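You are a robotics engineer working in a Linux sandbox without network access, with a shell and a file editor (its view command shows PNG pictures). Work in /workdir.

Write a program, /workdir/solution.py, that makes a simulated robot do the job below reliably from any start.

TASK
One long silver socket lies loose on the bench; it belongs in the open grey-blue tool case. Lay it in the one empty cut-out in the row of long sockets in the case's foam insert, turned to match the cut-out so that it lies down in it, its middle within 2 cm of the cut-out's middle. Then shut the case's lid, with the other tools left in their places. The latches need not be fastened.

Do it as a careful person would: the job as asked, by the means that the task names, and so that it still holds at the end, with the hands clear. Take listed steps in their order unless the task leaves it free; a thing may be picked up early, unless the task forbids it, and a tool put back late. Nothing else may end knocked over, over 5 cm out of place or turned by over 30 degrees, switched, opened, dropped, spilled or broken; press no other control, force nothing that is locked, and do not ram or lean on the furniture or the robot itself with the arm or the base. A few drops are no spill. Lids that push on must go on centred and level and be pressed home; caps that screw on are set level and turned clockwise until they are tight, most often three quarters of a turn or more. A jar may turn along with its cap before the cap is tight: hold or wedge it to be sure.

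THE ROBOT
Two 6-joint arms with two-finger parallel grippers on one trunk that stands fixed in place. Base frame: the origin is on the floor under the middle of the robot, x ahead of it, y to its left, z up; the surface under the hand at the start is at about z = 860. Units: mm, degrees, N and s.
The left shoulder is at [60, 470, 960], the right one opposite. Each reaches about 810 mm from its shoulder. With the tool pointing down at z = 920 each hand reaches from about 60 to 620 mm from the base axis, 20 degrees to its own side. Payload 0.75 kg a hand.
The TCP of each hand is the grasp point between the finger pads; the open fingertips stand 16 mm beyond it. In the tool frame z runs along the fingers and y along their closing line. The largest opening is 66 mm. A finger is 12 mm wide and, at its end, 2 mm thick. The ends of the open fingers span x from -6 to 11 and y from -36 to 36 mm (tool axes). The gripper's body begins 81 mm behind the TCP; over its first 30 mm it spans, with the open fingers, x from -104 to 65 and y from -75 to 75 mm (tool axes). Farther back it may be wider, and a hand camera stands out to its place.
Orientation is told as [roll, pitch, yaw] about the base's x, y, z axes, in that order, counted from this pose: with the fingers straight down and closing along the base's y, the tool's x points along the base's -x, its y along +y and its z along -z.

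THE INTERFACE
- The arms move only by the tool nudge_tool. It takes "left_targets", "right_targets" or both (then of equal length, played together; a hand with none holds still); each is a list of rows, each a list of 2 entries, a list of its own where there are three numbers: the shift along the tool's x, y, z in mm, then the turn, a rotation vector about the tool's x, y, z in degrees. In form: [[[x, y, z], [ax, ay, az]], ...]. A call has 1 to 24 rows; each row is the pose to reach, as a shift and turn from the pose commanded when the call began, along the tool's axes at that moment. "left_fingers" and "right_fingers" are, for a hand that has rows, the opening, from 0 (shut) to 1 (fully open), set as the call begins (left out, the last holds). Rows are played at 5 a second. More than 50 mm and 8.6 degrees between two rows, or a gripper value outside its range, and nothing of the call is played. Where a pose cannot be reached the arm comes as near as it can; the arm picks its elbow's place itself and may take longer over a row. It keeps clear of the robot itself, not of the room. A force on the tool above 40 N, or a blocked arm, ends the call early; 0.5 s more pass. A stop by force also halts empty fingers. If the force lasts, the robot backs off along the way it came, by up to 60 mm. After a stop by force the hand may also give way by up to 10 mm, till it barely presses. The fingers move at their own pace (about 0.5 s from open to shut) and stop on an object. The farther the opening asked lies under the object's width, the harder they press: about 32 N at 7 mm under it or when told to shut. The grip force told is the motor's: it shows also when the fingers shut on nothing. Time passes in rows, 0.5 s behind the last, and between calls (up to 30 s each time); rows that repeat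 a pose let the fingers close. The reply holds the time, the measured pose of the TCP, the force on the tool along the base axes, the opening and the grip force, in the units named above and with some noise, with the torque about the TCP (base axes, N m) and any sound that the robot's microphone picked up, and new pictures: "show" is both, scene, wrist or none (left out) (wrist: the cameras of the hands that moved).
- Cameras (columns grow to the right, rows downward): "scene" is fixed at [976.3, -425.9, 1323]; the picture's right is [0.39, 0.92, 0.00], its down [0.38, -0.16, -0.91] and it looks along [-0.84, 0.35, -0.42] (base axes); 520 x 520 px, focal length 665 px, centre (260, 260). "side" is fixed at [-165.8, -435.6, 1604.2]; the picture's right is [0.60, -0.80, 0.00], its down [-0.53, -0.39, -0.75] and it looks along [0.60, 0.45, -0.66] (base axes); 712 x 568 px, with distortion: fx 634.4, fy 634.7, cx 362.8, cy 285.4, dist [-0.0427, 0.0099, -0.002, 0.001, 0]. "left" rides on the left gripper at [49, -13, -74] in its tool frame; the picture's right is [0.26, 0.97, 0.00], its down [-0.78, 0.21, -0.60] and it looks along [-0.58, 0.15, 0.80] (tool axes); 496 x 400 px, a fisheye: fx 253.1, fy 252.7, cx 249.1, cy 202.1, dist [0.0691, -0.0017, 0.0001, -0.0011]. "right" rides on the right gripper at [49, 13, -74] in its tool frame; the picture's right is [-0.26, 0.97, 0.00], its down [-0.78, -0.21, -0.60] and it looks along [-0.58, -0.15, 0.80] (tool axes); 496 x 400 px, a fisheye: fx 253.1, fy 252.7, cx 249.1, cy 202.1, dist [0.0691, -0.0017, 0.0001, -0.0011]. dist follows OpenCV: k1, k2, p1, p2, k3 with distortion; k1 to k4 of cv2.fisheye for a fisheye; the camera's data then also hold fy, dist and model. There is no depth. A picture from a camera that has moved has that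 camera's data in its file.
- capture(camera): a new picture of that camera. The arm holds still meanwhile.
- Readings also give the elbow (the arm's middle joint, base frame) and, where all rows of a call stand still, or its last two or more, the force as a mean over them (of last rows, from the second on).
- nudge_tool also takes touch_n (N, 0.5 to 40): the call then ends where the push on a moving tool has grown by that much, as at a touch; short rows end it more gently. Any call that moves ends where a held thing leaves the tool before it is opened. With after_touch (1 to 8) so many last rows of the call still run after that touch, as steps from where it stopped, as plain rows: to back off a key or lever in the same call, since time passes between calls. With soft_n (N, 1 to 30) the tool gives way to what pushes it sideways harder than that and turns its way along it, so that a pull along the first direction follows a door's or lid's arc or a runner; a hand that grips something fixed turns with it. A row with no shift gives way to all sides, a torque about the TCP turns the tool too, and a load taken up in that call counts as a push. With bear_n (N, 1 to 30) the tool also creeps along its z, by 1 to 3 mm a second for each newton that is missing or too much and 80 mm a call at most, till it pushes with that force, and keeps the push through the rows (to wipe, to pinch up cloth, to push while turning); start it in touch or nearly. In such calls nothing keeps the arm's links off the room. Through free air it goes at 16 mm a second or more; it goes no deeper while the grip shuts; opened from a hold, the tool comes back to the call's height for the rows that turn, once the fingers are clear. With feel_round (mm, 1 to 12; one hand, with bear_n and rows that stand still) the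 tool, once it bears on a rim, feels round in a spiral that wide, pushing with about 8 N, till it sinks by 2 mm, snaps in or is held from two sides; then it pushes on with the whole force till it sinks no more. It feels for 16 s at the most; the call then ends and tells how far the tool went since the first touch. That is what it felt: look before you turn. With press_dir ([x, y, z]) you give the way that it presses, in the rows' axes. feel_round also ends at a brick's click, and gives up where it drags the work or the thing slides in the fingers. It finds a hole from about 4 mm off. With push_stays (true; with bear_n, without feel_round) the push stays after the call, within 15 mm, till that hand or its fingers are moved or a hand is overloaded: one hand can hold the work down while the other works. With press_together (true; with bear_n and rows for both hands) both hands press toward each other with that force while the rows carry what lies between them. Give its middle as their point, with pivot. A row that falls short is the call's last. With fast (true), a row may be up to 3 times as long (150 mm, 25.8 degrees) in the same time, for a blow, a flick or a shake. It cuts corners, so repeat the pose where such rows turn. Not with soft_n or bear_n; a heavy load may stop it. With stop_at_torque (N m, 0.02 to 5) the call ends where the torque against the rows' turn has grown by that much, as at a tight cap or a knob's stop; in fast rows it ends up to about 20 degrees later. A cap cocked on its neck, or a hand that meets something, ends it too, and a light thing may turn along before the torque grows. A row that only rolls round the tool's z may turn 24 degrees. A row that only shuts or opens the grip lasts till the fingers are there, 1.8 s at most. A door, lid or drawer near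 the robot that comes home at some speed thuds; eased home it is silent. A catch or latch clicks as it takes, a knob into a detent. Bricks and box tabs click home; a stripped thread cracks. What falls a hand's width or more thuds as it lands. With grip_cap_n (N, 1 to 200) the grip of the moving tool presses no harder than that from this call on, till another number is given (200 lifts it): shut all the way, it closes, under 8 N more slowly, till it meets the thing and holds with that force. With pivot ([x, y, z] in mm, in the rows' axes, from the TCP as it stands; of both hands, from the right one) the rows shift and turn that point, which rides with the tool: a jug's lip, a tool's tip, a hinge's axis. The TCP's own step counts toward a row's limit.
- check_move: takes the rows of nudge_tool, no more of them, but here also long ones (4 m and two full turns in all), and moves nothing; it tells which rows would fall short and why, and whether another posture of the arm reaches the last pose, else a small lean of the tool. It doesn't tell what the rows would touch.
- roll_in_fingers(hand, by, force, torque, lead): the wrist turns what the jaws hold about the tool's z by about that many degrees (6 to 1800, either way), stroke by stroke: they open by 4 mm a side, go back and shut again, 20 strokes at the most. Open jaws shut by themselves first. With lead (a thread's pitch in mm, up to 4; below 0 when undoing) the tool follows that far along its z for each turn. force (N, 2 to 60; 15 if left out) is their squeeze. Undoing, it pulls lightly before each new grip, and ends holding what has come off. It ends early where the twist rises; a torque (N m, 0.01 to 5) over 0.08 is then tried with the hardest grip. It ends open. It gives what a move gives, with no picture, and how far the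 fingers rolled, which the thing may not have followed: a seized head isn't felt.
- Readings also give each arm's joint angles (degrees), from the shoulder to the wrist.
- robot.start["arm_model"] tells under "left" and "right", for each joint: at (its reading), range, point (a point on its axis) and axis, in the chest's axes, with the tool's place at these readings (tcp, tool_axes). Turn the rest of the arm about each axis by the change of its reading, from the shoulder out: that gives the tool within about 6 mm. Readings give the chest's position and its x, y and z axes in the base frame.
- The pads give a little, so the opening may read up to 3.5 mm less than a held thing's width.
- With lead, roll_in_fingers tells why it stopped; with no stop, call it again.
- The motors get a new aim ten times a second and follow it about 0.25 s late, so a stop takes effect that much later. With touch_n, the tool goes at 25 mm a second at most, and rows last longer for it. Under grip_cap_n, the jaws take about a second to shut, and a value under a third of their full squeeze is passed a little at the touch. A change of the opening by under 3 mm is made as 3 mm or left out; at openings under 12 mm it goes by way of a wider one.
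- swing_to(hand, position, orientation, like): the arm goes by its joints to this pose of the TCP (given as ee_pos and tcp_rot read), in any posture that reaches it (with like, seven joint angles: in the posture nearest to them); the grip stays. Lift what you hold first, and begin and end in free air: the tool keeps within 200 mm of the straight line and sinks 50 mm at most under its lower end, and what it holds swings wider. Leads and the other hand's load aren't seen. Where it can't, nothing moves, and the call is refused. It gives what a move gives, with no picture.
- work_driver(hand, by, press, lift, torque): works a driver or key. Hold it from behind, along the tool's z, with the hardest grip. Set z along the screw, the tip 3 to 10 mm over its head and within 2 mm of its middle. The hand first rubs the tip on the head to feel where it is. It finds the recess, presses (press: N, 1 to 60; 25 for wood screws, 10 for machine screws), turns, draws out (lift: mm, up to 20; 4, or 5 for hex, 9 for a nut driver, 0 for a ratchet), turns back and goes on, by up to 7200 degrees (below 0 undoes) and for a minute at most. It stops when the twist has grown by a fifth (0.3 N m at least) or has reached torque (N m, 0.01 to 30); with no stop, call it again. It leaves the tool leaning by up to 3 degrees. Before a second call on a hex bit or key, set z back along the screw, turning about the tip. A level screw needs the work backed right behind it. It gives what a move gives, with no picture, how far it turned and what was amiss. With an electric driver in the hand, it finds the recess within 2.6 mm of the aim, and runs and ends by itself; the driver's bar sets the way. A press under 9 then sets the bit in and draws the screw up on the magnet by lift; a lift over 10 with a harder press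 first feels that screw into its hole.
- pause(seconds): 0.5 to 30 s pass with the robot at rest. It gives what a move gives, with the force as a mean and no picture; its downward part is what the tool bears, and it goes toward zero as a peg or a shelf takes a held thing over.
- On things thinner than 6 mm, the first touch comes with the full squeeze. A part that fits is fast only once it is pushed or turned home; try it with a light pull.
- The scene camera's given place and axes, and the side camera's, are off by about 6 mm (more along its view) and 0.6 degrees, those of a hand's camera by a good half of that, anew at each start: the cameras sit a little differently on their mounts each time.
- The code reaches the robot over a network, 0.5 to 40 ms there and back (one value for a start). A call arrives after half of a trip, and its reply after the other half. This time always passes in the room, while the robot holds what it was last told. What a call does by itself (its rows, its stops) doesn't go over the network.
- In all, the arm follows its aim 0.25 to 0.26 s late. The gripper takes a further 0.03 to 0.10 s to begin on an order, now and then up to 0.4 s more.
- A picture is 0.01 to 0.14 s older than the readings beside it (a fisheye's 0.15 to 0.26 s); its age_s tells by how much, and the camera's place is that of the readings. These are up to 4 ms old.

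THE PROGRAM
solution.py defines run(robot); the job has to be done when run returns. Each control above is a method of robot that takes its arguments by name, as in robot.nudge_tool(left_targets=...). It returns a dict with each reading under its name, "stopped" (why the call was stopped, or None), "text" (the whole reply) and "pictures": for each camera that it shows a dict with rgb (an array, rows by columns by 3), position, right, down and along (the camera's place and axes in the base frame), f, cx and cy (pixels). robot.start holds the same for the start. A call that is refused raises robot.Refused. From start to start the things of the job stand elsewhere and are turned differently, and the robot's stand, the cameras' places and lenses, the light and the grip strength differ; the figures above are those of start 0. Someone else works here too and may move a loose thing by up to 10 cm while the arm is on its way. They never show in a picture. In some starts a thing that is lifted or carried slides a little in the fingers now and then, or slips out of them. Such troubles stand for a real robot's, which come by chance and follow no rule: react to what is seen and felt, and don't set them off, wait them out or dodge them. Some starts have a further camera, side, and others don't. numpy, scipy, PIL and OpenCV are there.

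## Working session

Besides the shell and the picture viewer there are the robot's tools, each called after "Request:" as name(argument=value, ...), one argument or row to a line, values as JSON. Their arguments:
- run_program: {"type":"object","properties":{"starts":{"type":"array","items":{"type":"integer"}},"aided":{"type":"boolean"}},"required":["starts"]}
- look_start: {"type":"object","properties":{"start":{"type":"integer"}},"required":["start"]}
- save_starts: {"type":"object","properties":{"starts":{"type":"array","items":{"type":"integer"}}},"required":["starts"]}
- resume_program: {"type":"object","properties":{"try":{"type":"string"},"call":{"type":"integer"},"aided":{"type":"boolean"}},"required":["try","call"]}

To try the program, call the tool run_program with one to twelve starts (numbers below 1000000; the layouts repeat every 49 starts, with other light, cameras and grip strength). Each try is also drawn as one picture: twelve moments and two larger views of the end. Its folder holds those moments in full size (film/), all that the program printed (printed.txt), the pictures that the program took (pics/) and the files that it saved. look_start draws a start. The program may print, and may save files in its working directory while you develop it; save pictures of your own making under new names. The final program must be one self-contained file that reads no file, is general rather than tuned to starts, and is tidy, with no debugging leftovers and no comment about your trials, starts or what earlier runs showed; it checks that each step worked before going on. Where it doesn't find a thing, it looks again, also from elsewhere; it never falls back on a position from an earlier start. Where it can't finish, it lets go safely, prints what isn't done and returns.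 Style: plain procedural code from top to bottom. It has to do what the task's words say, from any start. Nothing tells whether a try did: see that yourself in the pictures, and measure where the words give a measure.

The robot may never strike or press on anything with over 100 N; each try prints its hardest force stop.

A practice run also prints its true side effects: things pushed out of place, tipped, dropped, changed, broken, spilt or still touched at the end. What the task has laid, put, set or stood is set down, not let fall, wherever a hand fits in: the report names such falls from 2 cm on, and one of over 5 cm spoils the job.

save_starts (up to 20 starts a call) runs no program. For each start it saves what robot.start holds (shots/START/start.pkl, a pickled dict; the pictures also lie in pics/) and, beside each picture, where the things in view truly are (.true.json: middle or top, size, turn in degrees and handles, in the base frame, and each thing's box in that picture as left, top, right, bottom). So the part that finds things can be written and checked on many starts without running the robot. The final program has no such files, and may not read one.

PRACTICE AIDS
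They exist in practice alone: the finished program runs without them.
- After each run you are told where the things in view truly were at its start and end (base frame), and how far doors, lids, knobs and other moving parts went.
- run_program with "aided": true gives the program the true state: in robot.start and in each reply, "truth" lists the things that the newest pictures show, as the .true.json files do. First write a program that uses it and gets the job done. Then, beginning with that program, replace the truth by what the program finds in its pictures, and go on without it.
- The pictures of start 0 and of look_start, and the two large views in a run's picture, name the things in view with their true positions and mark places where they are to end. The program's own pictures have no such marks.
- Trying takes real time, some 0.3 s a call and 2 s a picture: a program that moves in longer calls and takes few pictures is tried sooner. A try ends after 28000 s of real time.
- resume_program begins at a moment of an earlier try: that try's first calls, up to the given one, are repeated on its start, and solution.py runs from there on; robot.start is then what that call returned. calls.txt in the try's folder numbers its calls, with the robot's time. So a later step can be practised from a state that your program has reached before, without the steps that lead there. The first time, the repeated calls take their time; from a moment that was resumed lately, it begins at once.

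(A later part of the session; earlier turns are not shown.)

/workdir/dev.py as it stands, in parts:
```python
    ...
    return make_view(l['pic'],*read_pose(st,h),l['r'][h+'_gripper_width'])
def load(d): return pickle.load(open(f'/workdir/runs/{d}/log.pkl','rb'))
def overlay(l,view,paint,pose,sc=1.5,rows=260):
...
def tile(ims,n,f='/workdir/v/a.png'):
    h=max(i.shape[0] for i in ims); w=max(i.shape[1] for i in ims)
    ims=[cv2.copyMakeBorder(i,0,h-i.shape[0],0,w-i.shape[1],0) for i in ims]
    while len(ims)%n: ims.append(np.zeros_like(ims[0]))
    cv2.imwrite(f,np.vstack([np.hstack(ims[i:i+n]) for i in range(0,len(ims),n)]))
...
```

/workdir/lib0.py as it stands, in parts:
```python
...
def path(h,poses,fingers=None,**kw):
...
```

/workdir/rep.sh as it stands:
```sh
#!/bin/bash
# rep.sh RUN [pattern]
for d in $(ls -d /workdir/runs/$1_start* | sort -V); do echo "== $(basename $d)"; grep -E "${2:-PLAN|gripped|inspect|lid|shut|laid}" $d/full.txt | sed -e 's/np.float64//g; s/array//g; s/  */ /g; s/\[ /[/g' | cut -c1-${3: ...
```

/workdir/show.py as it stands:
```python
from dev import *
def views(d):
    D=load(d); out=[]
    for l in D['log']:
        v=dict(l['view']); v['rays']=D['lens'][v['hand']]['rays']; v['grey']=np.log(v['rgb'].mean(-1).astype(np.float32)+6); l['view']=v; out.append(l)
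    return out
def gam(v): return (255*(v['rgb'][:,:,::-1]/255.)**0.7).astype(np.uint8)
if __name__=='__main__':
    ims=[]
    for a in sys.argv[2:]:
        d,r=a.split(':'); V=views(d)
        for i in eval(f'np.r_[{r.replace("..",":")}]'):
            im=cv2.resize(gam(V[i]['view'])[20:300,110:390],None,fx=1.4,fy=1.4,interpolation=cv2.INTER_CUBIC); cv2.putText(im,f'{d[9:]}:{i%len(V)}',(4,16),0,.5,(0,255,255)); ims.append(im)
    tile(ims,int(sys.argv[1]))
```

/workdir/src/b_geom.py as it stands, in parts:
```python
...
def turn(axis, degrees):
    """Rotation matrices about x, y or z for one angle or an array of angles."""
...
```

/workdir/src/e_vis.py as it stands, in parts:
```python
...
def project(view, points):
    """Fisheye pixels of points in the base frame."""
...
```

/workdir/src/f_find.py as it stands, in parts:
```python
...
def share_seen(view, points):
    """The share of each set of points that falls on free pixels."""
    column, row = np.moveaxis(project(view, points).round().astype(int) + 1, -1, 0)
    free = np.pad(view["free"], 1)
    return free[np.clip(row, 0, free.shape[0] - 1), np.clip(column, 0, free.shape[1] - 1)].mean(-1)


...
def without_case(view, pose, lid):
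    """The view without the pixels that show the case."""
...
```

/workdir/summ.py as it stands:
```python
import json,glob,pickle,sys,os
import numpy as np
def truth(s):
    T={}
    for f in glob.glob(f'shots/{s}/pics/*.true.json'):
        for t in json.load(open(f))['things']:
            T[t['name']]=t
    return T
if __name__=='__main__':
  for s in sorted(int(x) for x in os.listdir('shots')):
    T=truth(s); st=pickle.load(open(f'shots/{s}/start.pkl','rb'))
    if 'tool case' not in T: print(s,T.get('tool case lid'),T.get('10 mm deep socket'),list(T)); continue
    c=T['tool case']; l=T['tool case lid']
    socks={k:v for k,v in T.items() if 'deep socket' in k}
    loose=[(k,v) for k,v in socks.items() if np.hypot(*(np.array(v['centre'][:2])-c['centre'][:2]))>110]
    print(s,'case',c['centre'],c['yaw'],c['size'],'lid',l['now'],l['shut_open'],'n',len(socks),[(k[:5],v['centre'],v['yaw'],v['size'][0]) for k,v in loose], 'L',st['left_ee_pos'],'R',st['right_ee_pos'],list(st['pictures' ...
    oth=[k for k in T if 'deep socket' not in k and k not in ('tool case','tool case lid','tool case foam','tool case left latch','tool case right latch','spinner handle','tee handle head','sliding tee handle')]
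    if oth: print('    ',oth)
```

Request:
run_program(
  starts=[0,3,4,7,18,20,29,9],
)

```text
start 0: the program ran to its end; ended at 157 s after 94 calls; force stops 0; side effects: none; picture: runs/009_start0/film.png
truly, at the start (base frame, mm): 10 mm deep socket middle [335.0, 100.0, 867.0], turned -90.0 degrees; tool case foam top [398.0, -176.0, 874.0], turned -20.0 degrees; tool case lid middle [429.0, -88.0, 933.0], turned to 105.0 degrees (shut 0.0, open 105.0); tool case left latch middle [386.0, -67.0, 1006.0], turned to 80.0 degrees (shut 0.0, open 80.0); tool case right latch middle [476.0, -100.0, 1006.0], turned to 80.0 degrees (shut 0.0, open 80.0); spinner handle middle [386.0, -135.0, 877.0], turned -109.0 degrees; tee handle head middle [362.0, -149.0, 875.0], slid to -0.0 (shut 0.0, open 47.0); 13 mm deep socket middle [304.0, -166.0, 875.0], turned -20.0 degrees; sliding tee handle middle [362.0, -149.0, 872.0], turned -20.0 degrees; 12 mm deep socket middle [329.0, -175.0, 874.0], turned -20.0 degrees; 7 mm deep socket middle [453.0, -219.0, 872.0], turned -19.0 degrees; 6 mm deep socket middle [478.0, -228.0, 872.0], turned -19.0 degrees; 8 mm deep socket middle [428.0, -210.0, 872.0], turned -20.0 degrees; 9 mm deep socket middle [403.0, -201.0, 872.0], turned -20.0 degrees; 11 mm deep socket middle [352.0, -183.0, 874.0], turned -20.0 degrees; tool case middle [397.0, -178.0, 872.0], turned -20.0 degrees
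truly, at the end (base frame, mm): 10 mm deep socket middle [380.0, -191.0, 873.0], turned -19.0 degrees; tool case foam top [401.0, -174.0, 874.0], turned -19.0 degrees; tool case lid middle [401.0, -174.0, 904.0], turned to -0.0 degrees (shut 0.0, open 105.0); tool case left latch middle [332.0, -226.0, 890.0], turned to 79.7 degrees (shut 0.0, open 80.0); tool case right latch middle [423.0, -257.0, 890.0], turned to 79.7 degrees (shut 0.0, open 80.0); 9 mm deep socket middle [406.0, -200.0, 872.0], turned -19.0 degrees; 11 mm deep socket middle [355.0, -182.0, 874.0], turned -19.0 degrees; 8 mm deep socket middle [430.0, -208.0, 872.0], turned -19.0 degrees; 12 mm deep socket middle [331.0, -174.0, 874.0], turned -19.0 degrees; 7 mm deep socket middle [455.0, -217.0, 872.0], turned -19.0 degrees; parts tray middle [550.0, 385.0, 870.0], turned -94.0 degrees; 13 mm deep socket middle [306.0, -165.0, 875.0], turned -19.0 degrees; 6 mm deep socket middle [480.0, -225.0, 872.0], turned -19.0 degrees; tool case middle [400.0, -176.0, 872.0], turned -19.0 degrees; tee handle head middle [364.0, -147.0, 875.0], slid to -0.0 (shut 0.0, open 47.0); sliding tee handle middle [364.0, -147.0, 872.0], turned -19.0 degrees
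truly, parts that move: tool case lid turns from 0 (shut) to 105 (open) degrees: 105 at the start, -0 to 105 on the way, -0 at the end; tool case left latch turns from 0 (shut) to 80 (open) degrees: 80 at the start, 79.7 to 80 on the way, 79.7 at the end; tool case right latch turns from 0 (shut) to 80 (open) degrees: 80 at the start, 79.7 to 80 on the way, 79.7 at the end; tee handle head slides from 0 (shut) to 47 (open) mm: -0 at the start, -0 to -0 on the way, -0 at the end; universal joint cross turns from 0 (shut) to 40 (open) degrees: 0 at the start, 0 to 0 on the way, -0 at the end; universal joint tip turns from 0 (shut) to 40 (open) degrees: 0 at the start, 0 to 0 on the way, 0 at the end; breaker bar head turns from 0 (shut) to 90 (open) degrees: -0 at the start, -0 to -0 on the way, -0 at the end; ratchet drive square turns from 0 (shut) to 360 (open) degrees: -0 at the start, -0 to -0 on the way, -0 at the end

start 3: the program crashed; ended at 89 s after 40 calls; force stops 0; side effects: none; picture: runs/009_start3/film.png
truly, at the start (base frame, mm): 10 mm deep socket middle [335.0, 100.0, 867.0], turned -90.0 degrees; tool case foam top [395.0, -88.0, 874.0], turned -13.0 degrees; tool case lid middle [415.0, 3.0, 933.0], turned to 105.0 degrees (shut 0.0, open 105.0); tool case left latch middle [370.0, 18.0, 1006.0], turned to 80.0 degrees (shut 0.0, open 80.0); tool case right latch middle [463.0, -3.0, 1006.0], turned to 80.0 degrees (shut 0.0, open 80.0); spinner handle middle [378.0, -48.0, 877.0], turned -103.0 degrees; 12 mm deep socket middle [326.0, -95.0, 874.0], turned -13.0 degrees; 13 mm deep socket middle [300.0, -90.0, 875.0], turned -13.0 degrees; 11 mm deep socket middle [350.0, -101.0, 874.0], turned -13.0 degrees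; tee handle head middle [356.0, -65.0, 875.0], slid to -0.0 (shut 0.0, open 47.0); sliding tee handle middle [356.0, -65.0, 872.0], turned -13.0 degrees; 9 mm deep socket middle [403.0, -113.0, 872.0], turned -13.0 degrees; 8 mm deep socket middle [429.0, -118.0, 872.0], turned -13.0 degrees; tool case middle [395.0, -90.0, 872.0], turned -13.0 degrees; 7 mm deep socket middle [455.0, -124.0, 872.0], turned -12.0 degrees; 6 mm deep socket middle [481.0, -130.0, 872.0], turned -12.0 degrees
truly, at the end (base frame, mm): 10 mm deep socket middle [335.0, 100.0, 867.0], turned -90.0 degrees; tool case foam top [395.0, -88.0, 874.0], turned -13.0 degrees; tool case lid middle [415.0, 3.0, 933.0], turned to 105.0 degrees (shut 0.0, open 105.0); tool case left latch middle [370.0, 18.0, 1006.0], turned to 80.0 degrees (shut 0.0, open 80.0); tool case right latch middle [463.0, -3.0, 1006.0], turned to 80.0 degrees (shut 0.0, open 80.0); parts tray middle [550.0, 385.0, 870.0], turned -94.0 degrees; breaker bar head middle [576.0, 162.0, 866.0], turned to -0.0 degrees (shut 0.0, open 90.0); spinner handle middle [378.0, -48.0, 877.0], turned -103.0 degrees; long extension bar middle [585.0, 104.0, 866.0], turned -174.0 degrees; breaker bar middle [575.0, 96.0, 867.0], turned 89.0 degrees; medium extension bar middle [595.0, 125.0, 866.0], turned 163.0 degrees; 13 mm socket middle [620.0, 171.0, 873.0], turned -82.0 degrees; tee handle head middle [356.0, -65.0, 875.0], slid to -0.0 (shut 0.0, open 47.0); sliding tee handle middle [356.0, -65.0, 872.0], turned -13.0 degrees; ratchet middle [604.0, 120.0, 871.0], turned -89.0 degrees; 12 mm socket middle [621.0, 153.0, 873.0], turned -65.0 degrees
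truly, parts that move: tool case lid turns from 0 (shut) to 105 (open) degrees: 105 at the start, 105 to 105 on the way, 105 at the end; tool case left latch turns from 0 (shut) to 80 (open) degrees: 80 at the start, 80 to 80 on the way, 80 at the end; tool case right latch turns from 0 (shut) to 80 (open) degrees: 80 at the start, 80 to 80 on the way, 80 at the end; tee handle head slides from 0 (shut) to 47 (open) mm: -0 at the start, -0 to -0 on the way, -0 at the end; universal joint cross turns from 0 (shut) to 40 (open) degrees: 0 at the start, 0 to 0 on the way, 0 at the end; universal joint tip turns from 0 (shut) to 40 (open) degrees: 0 at the start, 0 to 0 on the way, 0 at the end; breaker bar head turns from 0 (shut) to 90 (open) degrees: -0 at the start, -0 to -0 on the way, -0 at the end; ratchet drive square turns from 0 (shut) to 360 (open) degrees: -0 at the start, -0 to -0 on the way, -0 at the end
Traceback (most recent call last):
  File "solution.py", line 1112, in run
    if not socket: raise GiveUp('no socket')
                   ^^^^^^^^^^^^^^^^^^^^^^^^^
<run_path>.GiveUp: no socket

start 4: the program crashed; ended at 124 s after 53 calls; force stops 0; side effects: none; picture: runs/009_start4/film.png
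truly, at the start (base frame, mm): 10 mm deep socket middle [335.0, 150.0, 867.0], turned -90.0 degrees; tool case foam top [372.0, -52.0, 874.0], turned -19.0 degrees; tool case lid middle [402.0, 36.0, 933.0], turned to 105.0 degrees (shut 0.0, open 105.0); tool case left latch middle [358.0, 56.0, 1006.0], turned to 80.0 degrees (shut 0.0, open 80.0); tool case right latch middle [449.0, 25.0, 1006.0], turned to 80.0 degrees (shut 0.0, open 80.0); 13 mm deep socket middle [278.0, -43.0, 875.0], turned -19.0 degrees; 12 mm deep socket middle [303.0, -52.0, 874.0], turned -19.0 degrees; 11 mm deep socket middle [326.0, -60.0, 874.0], turned -19.0 degrees; tee handle head middle [336.0, -25.0, 875.0], slid to -0.0 (shut 0.0, open 47.0); sliding tee handle middle [336.0, -25.0, 872.0], turned -19.0 degrees; 9 mm deep socket middle [377.0, -77.0, 872.0], turned -19.0 degrees; spinner handle middle [359.0, -11.0, 877.0], turned -109.0 degrees; tool case middle [371.0, -54.0, 872.0], turned -19.0 degrees; 8 mm deep socket middle [402.0, -86.0, 872.0], turned -19.0 degrees; 7 mm deep socket middle [427.0, -95.0, 872.0], turned -19.0 degrees; 6 mm deep socket middle [452.0, -103.0, 872.0], turned -19.0 degrees
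truly, at the end (base frame, mm): 10 mm deep socket middle [335.0, 150.0, 867.0], turned -90.0 degrees; tool case foam top [372.0, -52.0, 874.0], turned -19.0 degrees; tool case lid middle [402.0, 36.0, 933.0], turned to 105.0 degrees (shut 0.0, open 105.0); tool case left latch middle [358.0, 56.0, 1006.0], turned to 80.0 degrees (shut 0.0, open 80.0); tool case right latch middle [449.0, 25.0, 1006.0], turned to 80.0 degrees (shut 0.0, open 80.0); spinner handle middle [359.0, -11.0, 877.0], turned -109.0 degrees; tee handle head middle [336.0, -25.0, 875.0], slid to -0.0 (shut 0.0, open 47.0); sliding tee handle middle [336.0, -25.0, 872.0], turned -19.0 degrees; 13 mm deep socket middle [278.0, -43.0, 875.0], turned -19.0 degrees; breaker bar head middle [576.0, 211.0, 866.0], turned to -0.0 degrees (shut 0.0, open 90.0); 12 mm deep socket middle [303.0, -52.0, 874.0], turned -19.0 degrees; parts tray middle [550.0, 435.0, 870.0], turned -94.0 degrees; 11 mm deep socket middle [326.0, -60.0, 874.0], turned -19.0 degrees; long extension bar middle [585.0, 154.0, 866.0], turned -174.0 degrees; breaker bar middle [575.0, 146.0, 867.0], turned 89.0 degrees; medium extension bar middle [595.0, 175.0, 866.0], turned 163.0 degrees
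truly, parts that move: tool case lid turns from 0 (shut) to 105 (open) degrees: 105 at the start, 105 to 105 on the way, 105 at the end; tool case left latch turns from 0 (shut) to 80 (open) degrees: 80 at the start, 80 to 80 on the way, 80 at the end; tool case right latch turns from 0 (shut) to 80 (open) degrees: 80 at the start, 80 to 80 on the way, 80 at the end; tee handle head slides from 0 (shut) to 47 (open) mm: -0 at the start, -0 to -0 on the way, -0 at the end; breaker bar head turns from 0 (shut) to 90 (open) degrees: -0 at the start, -0 to -0 on the way, -0 at the end; universal joint tip turns from 0 (shut) to 40 (open) degrees: 0 at the start, 0 to 0 on the way, 0 at the end; universal joint cross turns from 0 (shut) to 40 (open) degrees: 0 at the start, 0 to 0 on the way, 0 at the end; ratchet drive square turns from 0 (shut) to 360 (open) degrees: -0 at the start, -0 to -0 on the way, -0 at the end
Traceback (most recent call last):
  File "solution.py", line 1112, in run
    if not socket: raise GiveUp('no socket')
                   ^^^^^^^^^^^^^^^^^^^^^^^^^
<run_path>.GiveUp: no socket

start 7: the program ran to its end; ended at 150 s after 89 calls; force stops 0; side effects: none; picture: runs/009_start7/film.png
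truly, at the start (base frame, mm): 10 mm deep socket middle [335.0, 150.0, 867.0], turned -90.0 degrees; tool case foam top [416.0, -6.0, 874.0], turned -91.0 degrees; tool case lid middle [509.0, -7.0, 933.0], turned to 105.0 degrees (shut 0.0, open 105.0); 6 mm deep socket middle [393.0, -99.0, 872.0], turned -90.0 degrees; 7 mm deep socket middle [393.0, -72.0, 872.0], turned -90.0 degrees; tool case right latch middle [514.0, -55.0, 1006.0], turned to 80.0 degrees (shut 0.0, open 80.0); 8 mm deep socket middle [393.0, -45.0, 872.0], turned -91.0 degrees; tool case left latch middle [515.0, 41.0, 1006.0], turned to 80.0 degrees (shut 0.0, open 80.0); 9 mm deep socket middle [394.0, -19.0, 872.0], turned -91.0 degrees; 13 mm deep socket middle [394.0, 86.0, 875.0], turned -91.0 degrees; 12 mm deep socket middle [394.0, 60.0, 874.0], turned -91.0 degrees; tool case middle [414.0, -6.0, 872.0], turned -91.0 degrees; universal joint tip middle [452.0, -96.0, 872.0], turned to 0.0 degrees (shut 0.0, open 40.0); universal joint middle [452.0, -75.0, 872.0], turned 17.0 degrees; 11 mm deep socket middle [394.0, 35.0, 874.0], turned -91.0 degrees; tee handle head middle [430.0, 37.0, 875.0], slid to -0.0 (shut 0.0, open 47.0)
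truly, at the end (base frame, mm): 10 mm deep socket middle [392.0, 10.0, 873.0], turned -90.0 degrees; tool case foam top [414.0, -4.0, 874.0], turned -90.0 degrees; tool case lid middle [414.0, -4.0, 904.0], turned to -0.0 degrees (shut 0.0, open 105.0); parts tray middle [550.0, 435.0, 870.0], turned -94.0 degrees; microfibre cloth middle [620.0, -511.0, 866.0], its own corners [[508.0, -432.0, 863.0], [534.0, -605.0, 863.0], [731.0, -588.0, 864.0], [706.0, -403.0, 863.0]], 95% lying open; 6 mm deep socket middle [392.0, -96.0, 872.0], turned -90.0 degrees; 13 mm deep socket middle [392.0, 88.0, 875.0], turned -90.0 degrees; breaker bar head middle [576.0, 211.0, 866.0], turned to -0.0 degrees (shut 0.0, open 90.0); tool case right latch middle [343.0, -52.0, 890.0], turned to 79.4 degrees (shut 0.0, open 80.0); universal joint tip middle [450.0, -93.0, 872.0], turned to 0.0 degrees (shut 0.0, open 40.0)
truly, parts that move: tool case lid turns from 0 (shut) to 105 (open) degrees: 105 at the start, -0 to 105 on the way, -0 at the end; tool case right latch turns from 0 (shut) to 80 (open) degrees: 80 at the start, 79.4 to 80 on the way, 79.4 at the end; tool case left latch turns from 0 (shut) to 80 (open) degrees: 80 at the start, 79.4 to 80 on the way, 79.4 at the end; universal joint tip turns from 0 (shut) to 40 (open) degrees: 0 at the start, 0 to 0 on the way, 0 at the end; tee handle head slides from 0 (shut) to 47 (open) mm: -0 at the start, -0 to -0 on the way, -0 at the end; universal joint cross turns from 0 (shut) to 40 (open) degrees: 0 at the start, 0 to 0 on the way, -0 at the end; breaker bar head turns from 0 (shut) to 90 (open) degrees: -0 at the start, -0 to -0 on the way, -0 at the end

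start 18: the program ran to its end; ended at 243 s after 100 calls; force stops 0; side effects: none; picture: runs/009_start18/film.png
truly, at the start (base frame, mm): 10 mm deep socket middle [385.0, 100.0, 867.0], turned -90.0 degrees; tool case foam top [471.0, -42.0, 874.0], turned -25.0 degrees; tool case lid middle [511.0, 42.0, 933.0], turned to 105.0 degrees (shut 0.0, open 105.0); tool case left latch middle [469.0, 67.0, 1006.0], turned to 80.0 degrees (shut 0.0, open 80.0); 13 mm deep socket middle [378.0, -23.0, 875.0], turned -25.0 degrees; 12 mm deep socket middle [402.0, -34.0, 874.0], turned -25.0 degrees; 11 mm deep socket middle [424.0, -45.0, 874.0], turned -25.0 degrees; spinner handle middle [463.0, 0.0, 877.0], turned -115.0 degrees; tee handle head middle [438.0, -12.0, 875.0], slid to -0.0 (shut 0.0, open 47.0); sliding tee handle middle [438.0, -12.0, 872.0], turned -25.0 degrees; tool case right latch middle [556.0, 26.0, 1006.0], turned to 80.0 degrees (shut 0.0, open 80.0); 9 mm deep socket middle [473.0, -68.0, 872.0], turned -26.0 degrees; tool case middle [470.0, -44.0, 872.0], turned -25.0 degrees; 8 mm deep socket middle [497.0, -79.0, 872.0], turned -26.0 degrees; 7 mm deep socket middle [521.0, -90.0, 872.0], turned -25.0 degrees; 6 mm deep socket middle [545.0, -102.0, 872.0], turned -25.0 degrees
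truly, at the end (base frame, mm): 10 mm deep socket middle [385.0, 100.0, 867.0], turned -90.0 degrees; tool case foam top [471.0, -42.0, 874.0], turned -25.0 degrees; tool case lid middle [471.0, -42.0, 904.0], turned to -0.0 degrees (shut 0.0, open 105.0); parts tray middle [600.0, 385.0, 870.0], turned -94.0 degrees; tool case right latch middle [484.0, -127.0, 890.0], turned to 79.8 degrees (shut 0.0, open 80.0); tool case left latch middle [397.0, -86.0, 890.0], turned to 79.8 degrees (shut 0.0, open 80.0)
truly, parts that move: tool case lid turns from 0 (shut) to 105 (open) degrees: 105 at the start, -0 to 105 on the way, -0 at the end; tool case left latch turns from 0 (shut) to 80 (open) degrees: 80 at the start, 79.8 to 80 on the way, 79.8 at the end; tee handle head slides from 0 (shut) to 47 (open) mm: -0 at the start, -0 to -0 on the way, -0 at the end; tool case right latch turns from 0 (shut) to 80 (open) degrees: 80 at the start, 79.8 to 80 on the way, 79.8 at the end; breaker bar head turns from 0 (shut) to 90 (open) degrees: -0 at the start, -0 to -0 on the way, -0 at the end; universal joint cross turns from 0 (shut) to 40 (open) degrees: 0 at the start, 0 to 0 on the way, 0 at the end

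start 20: the program ran to its end; ended at 160 s after 91 calls; force stops 0; side effects: none; picture: runs/009_start20/film.png
truly, at the start (base frame, mm): 10 mm deep socket middle [335.0, 150.0, 867.0], turned -90.0 degrees; tool case foam top [410.0, 25.0, 874.0], turned -164.0 degrees; tool case lid middle [436.0, -65.0, 933.0], turned to 105.0 degrees (shut 0.0, open 105.0); tool case right latch middle [391.0, -83.0, 1006.0], turned to 80.0 degrees (shut 0.0, open 80.0); tool case left latch middle [483.0, -56.0, 1006.0], turned to 80.0 degrees (shut 0.0, open 80.0); universal joint tip middle [334.0, -35.0, 872.0], turned to 0.0 degrees (shut 0.0, open 40.0); universal joint cross middle [344.0, -32.0, 872.0], turned to 0.0 degrees (shut 0.0, open 40.0); universal joint middle [354.0, -29.0, 872.0], turned -57.0 degrees; 6 mm deep socket middle [315.0, 21.0, 872.0], turned -164.0 degrees; 7 mm deep socket middle [340.0, 28.0, 872.0], turned -164.0 degrees; 8 mm deep socket middle [366.0, 36.0, 872.0], turned -164.0 degrees; 9 mm deep socket middle [391.0, 43.0, 872.0], turned -165.0 degrees; tool case middle [410.0, 27.0, 872.0], turned -164.0 degrees; 11 mm deep socket middle [443.0, 58.0, 874.0], turned -164.0 degrees; 12 mm deep socket middle [467.0, 64.0, 874.0], turned -164.0 degrees; tee handle head middle [455.0, 24.0, 875.0], slid to -0.0 (shut 0.0, open 47.0)
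truly, at the end (base frame, mm): 10 mm deep socket middle [416.0, 52.0, 873.0], turned 16.0 degrees; tool case foam top [409.0, 27.0, 874.0], turned -164.0 degrees; tool case lid middle [409.0, 27.0, 904.0], turned to -0.0 degrees (shut 0.0, open 105.0); parts tray middle [550.0, 435.0, 870.0], turned -94.0 degrees; tool case left latch middle [435.0, 109.0, 890.0], turned to 79.6 degrees (shut 0.0, open 80.0); tool case right latch middle [343.0, 82.0, 890.0], turned to 79.6 degrees (shut 0.0, open 80.0); microfibre cloth middle [620.0, -510.0, 866.0], its own corners [[508.0, -432.0, 863.0], [534.0, -605.0, 863.0], [731.0, -588.0, 864.0], [706.0, -403.0, 863.0]], 95% lying open; breaker bar head middle [576.0, 212.0, 866.0], turned to -0.0 degrees (shut 0.0, open 90.0)
truly, parts that move: tool case lid turns from 0 (shut) to 105 (open) degrees: 105 at the start, -0 to 105 on the way, -0 at the end; tool case right latch turns from 0 (shut) to 80 (open) degrees: 80 at the start, 79.6 to 80 on the way, 79.6 at the end; tool case left latch turns from 0 (shut) to 80 (open) degrees: 80 at the start, 79.6 to 80 on the way, 79.6 at the end; universal joint tip turns from 0 (shut) to 40 (open) degrees: 0 at the start, 0 to 0 on the way, 0 at the end; universal joint cross turns from 0 (shut) to 40 (open) degrees: 0 at the start, 0 to 0 on the way, -0 at the end; tee handle head slides from 0 (shut) to 47 (open) mm: -0 at the start, -0 to -0 on the way, -0 at the end; breaker bar head turns from 0 (shut) to 90 (open) degrees: -0 at the start, -0 to -0 on the way, -0 at the end

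start 29: the program crashed; ended at 66 s after 31 calls; force stops 0; side effects: none; picture: runs/009_start29/film.png
truly, at the start (base frame, mm): 10 mm deep socket middle [385.0, 150.0, 867.0], turned -90.0 degrees; tool case foam top [402.0, -12.0, 874.0], turned -33.0 degrees; tool case lid middle [453.0, 66.0, 933.0], turned to 105.0 degrees (shut 0.0, open 105.0); tool case left latch middle [416.0, 96.0, 1006.0], turned to 80.0 degrees (shut 0.0, open 80.0); tool case right latch middle [496.0, 44.0, 1006.0], turned to 80.0 degrees (shut 0.0, open 80.0); spinner handle middle [400.0, 31.0, 877.0], turned -123.0 degrees; 12 mm deep socket middle [335.0, 5.0, 874.0], turned -33.0 degrees; 11 mm deep socket middle [356.0, -8.0, 874.0], turned -33.0 degrees; 13 mm deep socket middle [313.0, 20.0, 875.0], turned -33.0 degrees; 9 mm deep socket middle [401.0, -38.0, 872.0], turned -34.0 degrees; tee handle head middle [373.0, 23.0, 875.0], slid to -0.0 (shut 0.0, open 47.0); sliding tee handle middle [373.0, 23.0, 872.0], turned -33.0 degrees; 8 mm deep socket middle [423.0, -52.0, 872.0], turned -34.0 degrees; tool case middle [401.0, -13.0, 872.0], turned -33.0 degrees; 7 mm deep socket middle [445.0, -67.0, 872.0], turned -33.0 degrees; 6 mm deep socket middle [467.0, -81.0, 872.0], turned -33.0 degrees
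truly, at the end (base frame, mm): 10 mm deep socket middle [385.0, 150.0, 867.0], turned -90.0 degrees; tool case foam top [402.0, -12.0, 874.0], turned -33.0 degrees; tool case lid middle [453.0, 66.0, 933.0], turned to 105.0 degrees (shut 0.0, open 105.0); tool case left latch middle [416.0, 96.0, 1006.0], turned to 80.0 degrees (shut 0.0, open 80.0); tool case right latch middle [496.0, 44.0, 1006.0], turned to 80.0 degrees (shut 0.0, open 80.0); spinner handle middle [400.0, 31.0, 877.0], turned -123.0 degrees; tee handle head middle [373.0, 23.0, 875.0], slid to -0.0 (shut 0.0, open 47.0); sliding tee handle middle [373.0, 23.0, 872.0], turned -33.0 degrees; 13 mm deep socket middle [313.0, 20.0, 875.0], turned -33.0 degrees; 12 mm deep socket middle [335.0, 5.0, 874.0], turned -33.0 degrees; 11 mm deep socket middle [356.0, -8.0, 874.0], turned -33.0 degrees; breaker bar head middle [626.0, 212.0, 866.0], turned to -0.0 degrees (shut 0.0, open 90.0); tool case middle [401.0, -13.0, 872.0], turned -33.0 degrees; breaker bar middle [625.0, 146.0, 867.0], turned 89.0 degrees; long extension bar middle [635.0, 154.0, 866.0], turned -174.0 degrees; universal joint middle [479.0, -19.0, 872.0], turned 74.0 degrees
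truly, parts that move: tool case lid turns from 0 (shut) to 105 (open) degrees: 105 at the start, 105 to 105 on the way, 105 at the end; tool case left latch turns from 0 (shut) to 80 (open) degrees: 80 at the start, 80 to 80 on the way, 80 at the end; tool case right latch turns from 0 (shut) to 80 (open) degrees: 80 at the start, 80 to 80 on the way, 80 at the end; tee handle head slides from 0 (shut) to 47 (open) mm: -0 at the start, -0 to -0 on the way, -0 at the end; universal joint tip turns from 0 (shut) to 40 (open) degrees: 0 at the start, 0 to 0 on the way, 0 at the end; universal joint cross turns from 0 (shut) to 40 (open) degrees: 0 at the start, 0 to 0 on the way, 0 at the end; breaker bar head turns from 0 (shut) to 90 (open) degrees: -0 at the start, -0 to -0 on the way, -0 at the end
Traceback (most recent call last):
  File "solution.py", line 1112, in run
    if not socket: raise GiveUp('no socket')
                   ^^^^^^^^^^^^^^^^^^^^^^^^^
<run_path>.GiveUp: no socket

start 9: the program ran to its end; ended at 149 s after 89 calls; force stops 0; side effects: none; picture: runs/009_start9/film.png
truly, at the start (base frame, mm): 10 mm deep socket middle [385.0, 50.0, 867.0], turned -90.0 degrees; tool case foam top [474.0, -223.0, 874.0], turned -31.0 degrees; tool case lid middle [522.0, -143.0, 933.0], turned to 105.0 degrees (shut 0.0, open 105.0); 7 mm deep socket middle [519.0, -276.0, 872.0], turned -31.0 degrees; 8 mm deep socket middle [496.0, -263.0, 872.0], turned -32.0 degrees; 6 mm deep socket middle [542.0, -290.0, 872.0], turned -31.0 degrees; 9 mm deep socket middle [474.0, -249.0, 872.0], turned -32.0 degrees; 11 mm deep socket middle [427.0, -221.0, 874.0], turned -31.0 degrees; tool case middle [473.0, -225.0, 872.0],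 turned -31.0 degrees; tool case right latch middle [566.0, -164.0, 1006.0], turned to 80.0 degrees (shut 0.0, open 80.0); 12 mm deep socket middle [406.0, -208.0, 874.0], turned -31.0 degrees; 13 mm deep socket middle [384.0, -195.0, 875.0], turned -31.0 degrees; tee handle head middle [444.0, -189.0, 875.0], slid to -0.0 (shut 0.0, open 47.0); sliding tee handle middle [444.0, -189.0, 872.0], turned -31.0 degrees; parts tray middle [600.0, 335.0, 870.0], turned -94.0 degrees; tool case left latch middle [484.0, -114.0, 1006.0], turned to 80.0 degrees (shut 0.0, open 80.0)
truly, at the end (base frame, mm): 10 mm deep socket middle [453.0, -236.0, 873.0], turned -31.0 degrees; tool case foam top [476.0, -223.0, 874.0], turned -31.0 degrees; tool case lid middle [476.0, -223.0, 904.0], turned to -0.0 degrees (shut 0.0, open 105.0); tool case left latch middle [398.0, -260.0, 890.0], turned to 79.8 degrees (shut 0.0, open 80.0); tool case right latch middle [480.0, -309.0, 890.0], turned to 79.8 degrees (shut 0.0, open 80.0); 11 mm deep socket middle [429.0, -221.0, 874.0], turned -31.0 degrees; 12 mm deep socket middle [408.0, -208.0, 874.0], turned -31.0 degrees; 13 mm deep socket middle [385.0, -195.0, 875.0], turned -31.0 degrees; 9 mm deep socket middle [475.0, -249.0, 872.0], turned -31.0 degrees; 8 mm deep socket middle [498.0, -262.0, 872.0], turned -31.0 degrees; 7 mm deep socket middle [521.0, -276.0, 872.0], turned -31.0 degrees; tool case middle [475.0, -224.0, 872.0], turned -31.0 degrees; tee handle head middle [445.0, -189.0, 875.0], slid to -0.0 (shut 0.0, open 47.0); sliding tee handle middle [445.0, -189.0, 872.0], turned -31.0 degrees; 6 mm deep socket middle [544.0, -290.0, 872.0], turned -31.0 degrees; parts tray middle [600.0, 335.0, 870.0], turned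 -94.0 degrees
truly, parts that move: tool case lid turns from 0 (shut) to 105 (open) degrees: 105 at the start, -0 to 105 on the way, -0 at the end; tool case right latch turns from 0 (shut) to 80 (open) degrees: 80 at the start, 79.8 to 80 on the way, 79.8 at the end; tee handle head slides from 0 (shut) to 47 (open) mm: -0 at the start, -0 to -0 on the way, -0 at the end; tool case left latch turns from 0 (shut) to 80 (open) degrees: 80 at the start, 79.8 to 80 on the way, 79.8 at the end; breaker bar head turns from 0 (shut) to 90 (open) degrees: -0 at the start, -0 to -0 on the way, -0 at the end; ratchet drive square turns from 0 (shut) to 360 (open) degrees: -0 at the start, -0 to -0 on the way, -0 at the end; ratchet reversing dial turns from -25 (shut) to 25 (open) degrees: 25 at the start, 25 to 25 on the way, 25 at the end; universal joint cross turns from 0 (shut) to 40 (open) degrees: 0 at the start, 0 to 0 on the way, -0 at the end
```

```bash
cd /workdir && for s in 3 4 18 29; do echo == $s; sed -e 's/np.float64//g; s/array//g; s/  */ /g; s/\[ /[/g' runs/009_start$s/full.txt | cut -c1-170 | head -32; done; ./rep.sh 009 "inspect|lid|held|slid" | grep -v "^\[.*socket" | awk '/==/{p=($2 ~ /start(0|7|9|20)$/)} p'
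```

```text
== 3
[1] sight right False None 0.33 0.64 [363.8 -114.4 868.2] [7.3 -15.9 172.6]
[2] sight right False 3 0.82 1.0 [373. -83. 850.2] [1.8 3.2 -9.5]
[3] sight right True 3 0.75 1.0 [401.9 -95.7 859.8] [0.3 -0.2 -8.5]
[4] sight right True 3 0.82 0.89 [394. -95.4 859. ] [1.4 -0.4 -8.5]
[5] sight left True 3 0.84 1.0 [398.2 -78.3 848.5] [3.5 -1.6 -13.2]
[6] sight left True 3 0.75 1.0 [390.2 -103.5 858.3] [-1.2 0.1 -12.8]
[7] sight left True 3 0.81 0.94 [389.9 -105.1 859.8] [-1.3 0.1 -12.3]
[8] edge 0.1 186.0
[8] socket left []
[9] socket left [(0.74, ([233.9, 286.7, 867. ]), 90), (0.86, ([335.4, 89.8, 867. ]), 3)]
[10] socket left [(0.73, ([337.5, 93.7, 867. ]), -1), (0.74, ([337.6, 93.7, 867. ]), -1)]
[10] PLAN left 100 True [289. 100. 867.] -91,-20,0 -90,-15,0 edge 234.0
[11] socket left []
[12] socket left []
[13] socket left [(0.92, ([338.9, 88.7, 867. ]), 1), (0.77, ([600.9, 339.5, 867. ]), 83)]
[14] socket left []
[15] socket left []
== 4
[1] sight right False None 0.26 0.89 [633.6 -164.5 842.7] [1.4 -0.2 -96.7]
[2] sight right False 3 0.8 1.0 [377. -50.5 859.1] [1.5 -0.3 -17.5]
[3] sight right True 3 0.76 1.0 [360.1 -58.6 855. ] [0.1 -0.1 -17.5]
[4] sight right True 3 0.83 0.92 [365.1 -62.6 859.8] [0.3 -0.8 -17.4]
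[5] sight left True 3 0.83 1.0 [367.1 -43.4 856.5] [1.6 0.7 -20.9]
[6] sight left True 3 0.86 1.0 [372.3 -63.9 860. ] [-0.6 -0.4 -19.4]
[7] sight left True 3 0.79 0.94 [366.4 -57.4 855.1] [0.9 0.5 -19.9]
[8] edge 0.1 184.0
[8] socket left [(0.88, ([333.6, 143.8, 867. ]), 0)]
[9] socket left []
[10] socket left [(0.91, ([234.2, -43.1, 867. ]), 89), (0.79, ([232.8, -115.1, 867. ]), 90)]
[11] socket left []
[12] socket left [(0.88, ([337.7, 141.4, 867. ]), 0), (0.73, ([471. , 50.1, 867. ]), 111)]
[13] socket left [(0.72, ([335.5, 144.8, 867. ]), -2), (0.72, ([335.5, 144.9, 867. ]), -2)]
[13] PLAN left 94 False None -2,0,-10 71,10,-15 edge 232.0
[14] socket left [(0.78, ([335.2, 143.5, 867. ]), 2), (0.78, ([335.2, 143.5, 867. ]), 2)]
[15] socket left []
[16] socket left []
[17] socket left []
[18] socket left [(0.74, ([226.8, 268.1, 867. ]), 87)]
[19] socket left []
== 18
[1] sight right False None 0.27 0.64 [651.3 -223.9 888. ] [3.1 -14.2 -98. ]
[2] sight right False 3 0.75 1.0 [464.2 -44.8 851. ] [0.3 -0.5 -23.5]
[3] sight right True 3 0.7 1.0 [464.8 -40.1 868.5] [0.8 -1.5 -23.7]
[4] sight right True 3 0.77 0.94 [470.2 -50.4 859.2] [1.2 -0.1 -25.6]
[5] sight left True 3 0.82 0.97 [473.6 -57. 871.5] [-1.4 -1.4 -24.6]
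[6] sight left True 3 0.77 0.97 [464.8 -39.7 856.7] [-0. -0.1 -25.2]
[7] sight left True 3 0.73 0.92 [462.9 -43.3 860. ] [0.6 -0.7 -25.5]
[8] edge 0.1 178.0
[8] socket left []
[9] socket left [(0.77, ([559.5, 413.2, 867. ]), 83), (0.89, ([377.6, 98.9, 867. ]), 2)]
[10] socket left [(0.76, ([378.5, 99.4, 867. ]), 1)]
[10] PLAN left 101 False [329. -140. 867.] -179,35,0 120,35,0 edge 274.0
[11] socket left []
[12] socket left [(0.92, ([377.7, 100.9, 867. ]), 1)]
[13] socket left [(0.81, ([379.1, 98.9, 867. ]), 1), (0.81, ([379.1, 98.9, 867. ]), 1)]
[13] PLAN left 101 False [329. -140. 867.] -179,35,0 120,35,0 edge 274.0
[14] socket left []
[15] socket left [(0.86, ([376.2, 100.2, 867. ]), 2)]
[16] socket left [(0.78, ([377.9, 99.2, 867. ]), 1), (0.78, ([378. , 99.2, 867. ]), 1)]
[16] PLAN left 100 False [329. -140. 867.] -179,35,0 120,35,0 edge 274.0
[17] socket left []
[18] socket left []
[19] socket left [(0.74, ([594.8, 408.6, 867. ]), 27), (0.85, ([378.6, 97.6, 867. ]), 2)]
[20] socket left [(0.82, ([378.2, 99.3, 867. ]), 1), (0.82, ([378.2, 99.3, 867. ]), 1)]
[20] PLAN left 101 False [329. -140. 867.] -179,35,0 120,35,0 edge 274.0
[21] socket left []
[22] socket left [(0.89, ([376.3, 100.1, 867. ]), 3)]
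[23] socket left [(0.8, ([378.3, 99.6, 867. ]), 1), (0.8, ([378.3, 99.6, 867. ]), 1)]
[23] PLAN left 101 False [329. -140. 867.] -179,35,0 120,35,0 edge 274.0
[24] socket left []
[25] socket left []
[26] socket left [(0.83, ([378.2, 97.6, 867. ]), 3)]
== 29
[1] sight right False None 0.26 0.81 [664. -179.6 859.1] [6.4 -7.2 -101.6]
[2] sight right False 3 0.76 1.0 [406.6 -7. 862.6] [0.6 -2.6 -33.5]
[3] sight right True 3 0.8 0.97 [391.3 -10.1 860.4] [0.7 0. -33.5]
[4] sight right True 3 0.72 1.0 [389.3 -15.1 860.2] [0.1 0.1 -34.6]
[5] sight left True 3 0.8 1.0 [392.7 -25.4 870.9] [-2.6 0.8 -30.5]
[6] sight left True 3 0.82 1.0 [392.2 -10. 856.1] [-0.4 0.9 -33.5]
[7] sight left True 3 0.83 1.0 [395. -16.3 860.1] [-0.3 -0.4 -33.8]
[8] edge 0.1 268.0
[8] socket left [(0.9, ([376.2, 149.3, 867. ]), -1)]
[9] socket left []
[10] socket left [(0.82, ([377.9, 150.2, 867. ]), -1)]
[11] socket left []
[12] socket left [(0.91, ([374.8, 147.8, 867. ]), -1)]
[13] socket left []
== 009_start0
[12] held 0.42 [-2.8 -1. 10.8] [-0. -0.5 0.3]
[13] held 0.35 [-2.8 -1.1 10.8] [-0. -0.2 0.1]
[14] held 0.37 [-2.7 -0.6 10.8] [-0. -0.1 -0.1]
[15] slid [1.5 7. -8. ] [-9.9, -10.6, 2.3]
[18] 17 inspect 0.68 0.49 [-0.5 -0.3 0. ] -0.2 eye [-105.1 -8.1 169.3] [8.5 5.3 -1.8]
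[18] lid right (10, 30, 180, 0, 0, 17, 20)
[19] 18 over lid 0.84 0.83 [0.5 3.7 0.3]
[21] lid gap 4.3
== 009_start7
[13] held 0.28 [1.1 0.3 15. ] [0. -0.7 -0.1]
[14] held 0.45 [2. 0.5 14.7] [0. -1.3 -0.1]
[15] held 0.51 [2.4 0.5 14.6] [0. -1.1 0. ]
[16] slid [-2.7 -5.6 -9.3] [13.2, -19.6, -2.2]
[19] 18 inspect 0.75 0.58 [0.4 0.1 0. ] -0.5 eye [-99.4 -24.7 164.2] [2.5 -1.8 0.7]
[19] lid right (20, 30, 0, 10, 85, 13, 36)
[20] 19 over lid 0.85 0.44 [-0.5 1. 1.3]
[22] lid gap 6.5
== 009_start9
[13] held 0.5 [0.2 -0.9 17.3] [-0. -0.5 0.3]
[14] held 0.45 [0.2 -0.7 17.2] [-0. 0.1 -0.1]
[15] held 0.47 [0.1 -0.3 17.1] [-0. 0. -0.1]
[16] slid [0.6 5.9 -11.2] [-16.1, -9.8, -0.1]
[19] 18 inspect 0.75 0.56 [0.1 -0.5 0. ] -0.3 eye [-113.5 -8. 165.6] [9.9 8.4 4. ]
[19] lid right (20, 30, 180, -10, 0, 15, 22)
[20] 19 over lid 0.83 0.67 [-1.5 5.5 3. ]
[22] lid gap 7.8
== 009_start20
[16] held 0.2 [-1.1 -1.1 12. ] [0. 0.4 0.3]
[17] held 0.17 [-1.1 -0.8 12. ] [-0. 0.1 0.2]
[18] held 0.14 [4.4 -1. 11. ] [-0. 0.1 0.2]
[19] slid [1.5 -6.5 -10.9] [14.9, -18.0, -2.4]
[22] 21 inspect 0.82 0.56 [-1.7 -0. 0. ] -0.4 eye [104.6 -3.5 160.3] [-0.3 0.7 1.4]
[22] lid left (30, 30, 180, -10, 0, 9, 21)
[23] 22 over lid 0.76 0.42 [1.8 -3.8 -0.9]
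[25] lid gap -0.4
```

```bash
cd /workdir && python show.py 4 009_start3:7,9,10 009_start4:8,13,14 009_start18:10 009_start29:8,10 009_start20:14,15,17
```

```text
(no output)
```

View /workdir/v/a.png

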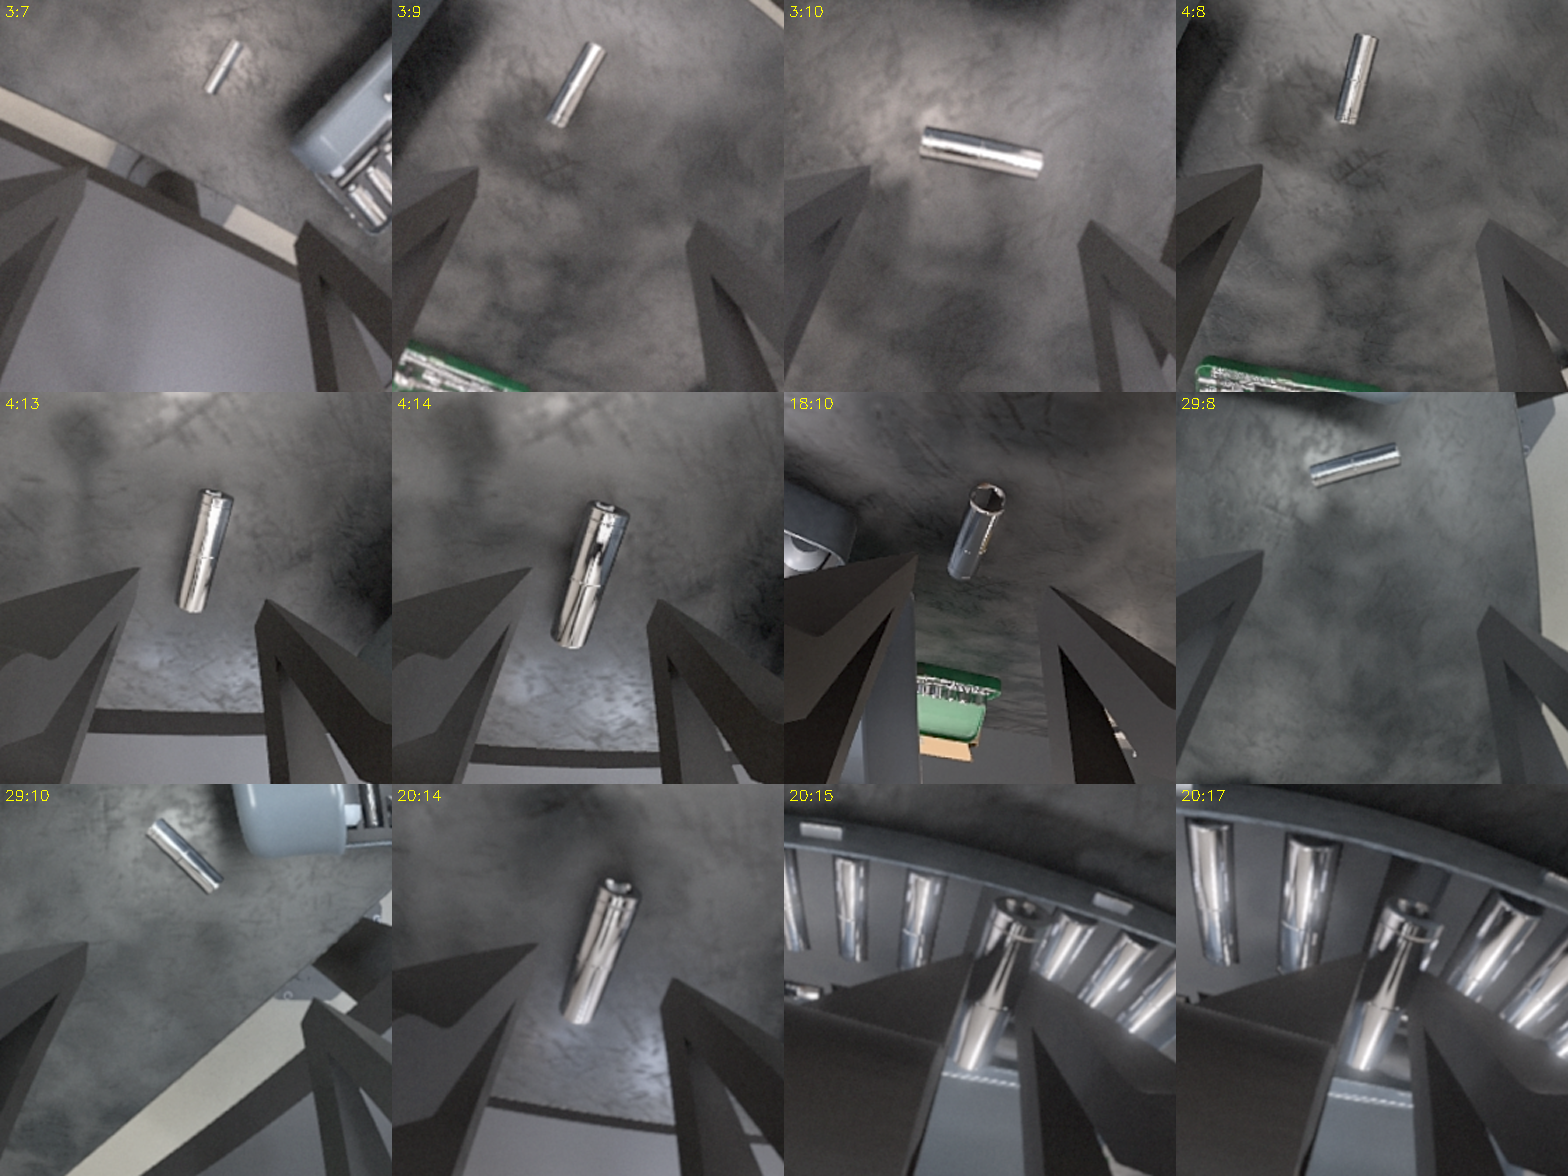

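```bash
cd /workdir && cat > t17.py <<'EOF'
from show import *
from summ import truth
import os
def data():
    out=[]
    for d in sorted(os.listdir('runs')):
        if d<'007' or not os.path.exists(f'runs/{d}/log.pkl'): continue
        s=int(d.split('start')[1])%49
        if s>34: continue
        m=np.array(truth(s)['10 mm deep socket']['centre'],float)
        V=views(d)
        for i,l in enumerate(V):
            if l['width']<20 or 45<l['width']<55: break
            v=l['view']
            if i<7 or l['case'] is None: continue
            pose=(l['case']['origin'],turn('z',l['case']['yaw']))
            v=without_case(v,pose,105)
            if share_seen(v,m+np.array([[-25,0,0],[0,0,0],[25,0,0]]))<1: continue
            out.append((f'{d[1:3]}_{s}:{i}',v,m))
    return out
def busy(view,distance):
    grey=cv2.GaussianBlur(view['grey'],(0,0),0.7)
    detail=np.clip(cv2.morphologyEx(grey,cv2.MORPH_GRADIENT,cv2.getStructuringElement(cv2.MORPH_CROSS,(3,3)))/0.25,0,1)*view['free']
    size=1+2*int(4.5*view['focal'][0]/distance)
    return cv2.morphologyEx(detail,cv2.MORPH_CLOSE,cv2.getStructuringElement(cv2.MORPH_ELLIPSE,(size,size))).astype(np.float32)
if __name__=='__main__':
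    D=data(); print(len(D)); ims=[]
    for n,v,m in D:
        dist=np.linalg.norm(m-v['eye']); c=project(v,m); r=int(48*253/dist)
        b=busy(v,dist)
        crop=lambda im: cv2.resize(cv2.getRectSubPix(im,(2*r,2*r),tuple(map(float,c))),(96,96),interpolation=cv2.INTER_AREA)
        im=np.vstack([crop(gam(v)),cv2.cvtColor(crop((b*255).astype(np.uint8)),cv2.COLOR_GRAY2BGR)])
        cv2.putText(im,n[3:],(1,10),0,.35,(0,255,255)); ims.append(im)
    tile(ims,16)
EOF
python t17.py
```

```text
83
```

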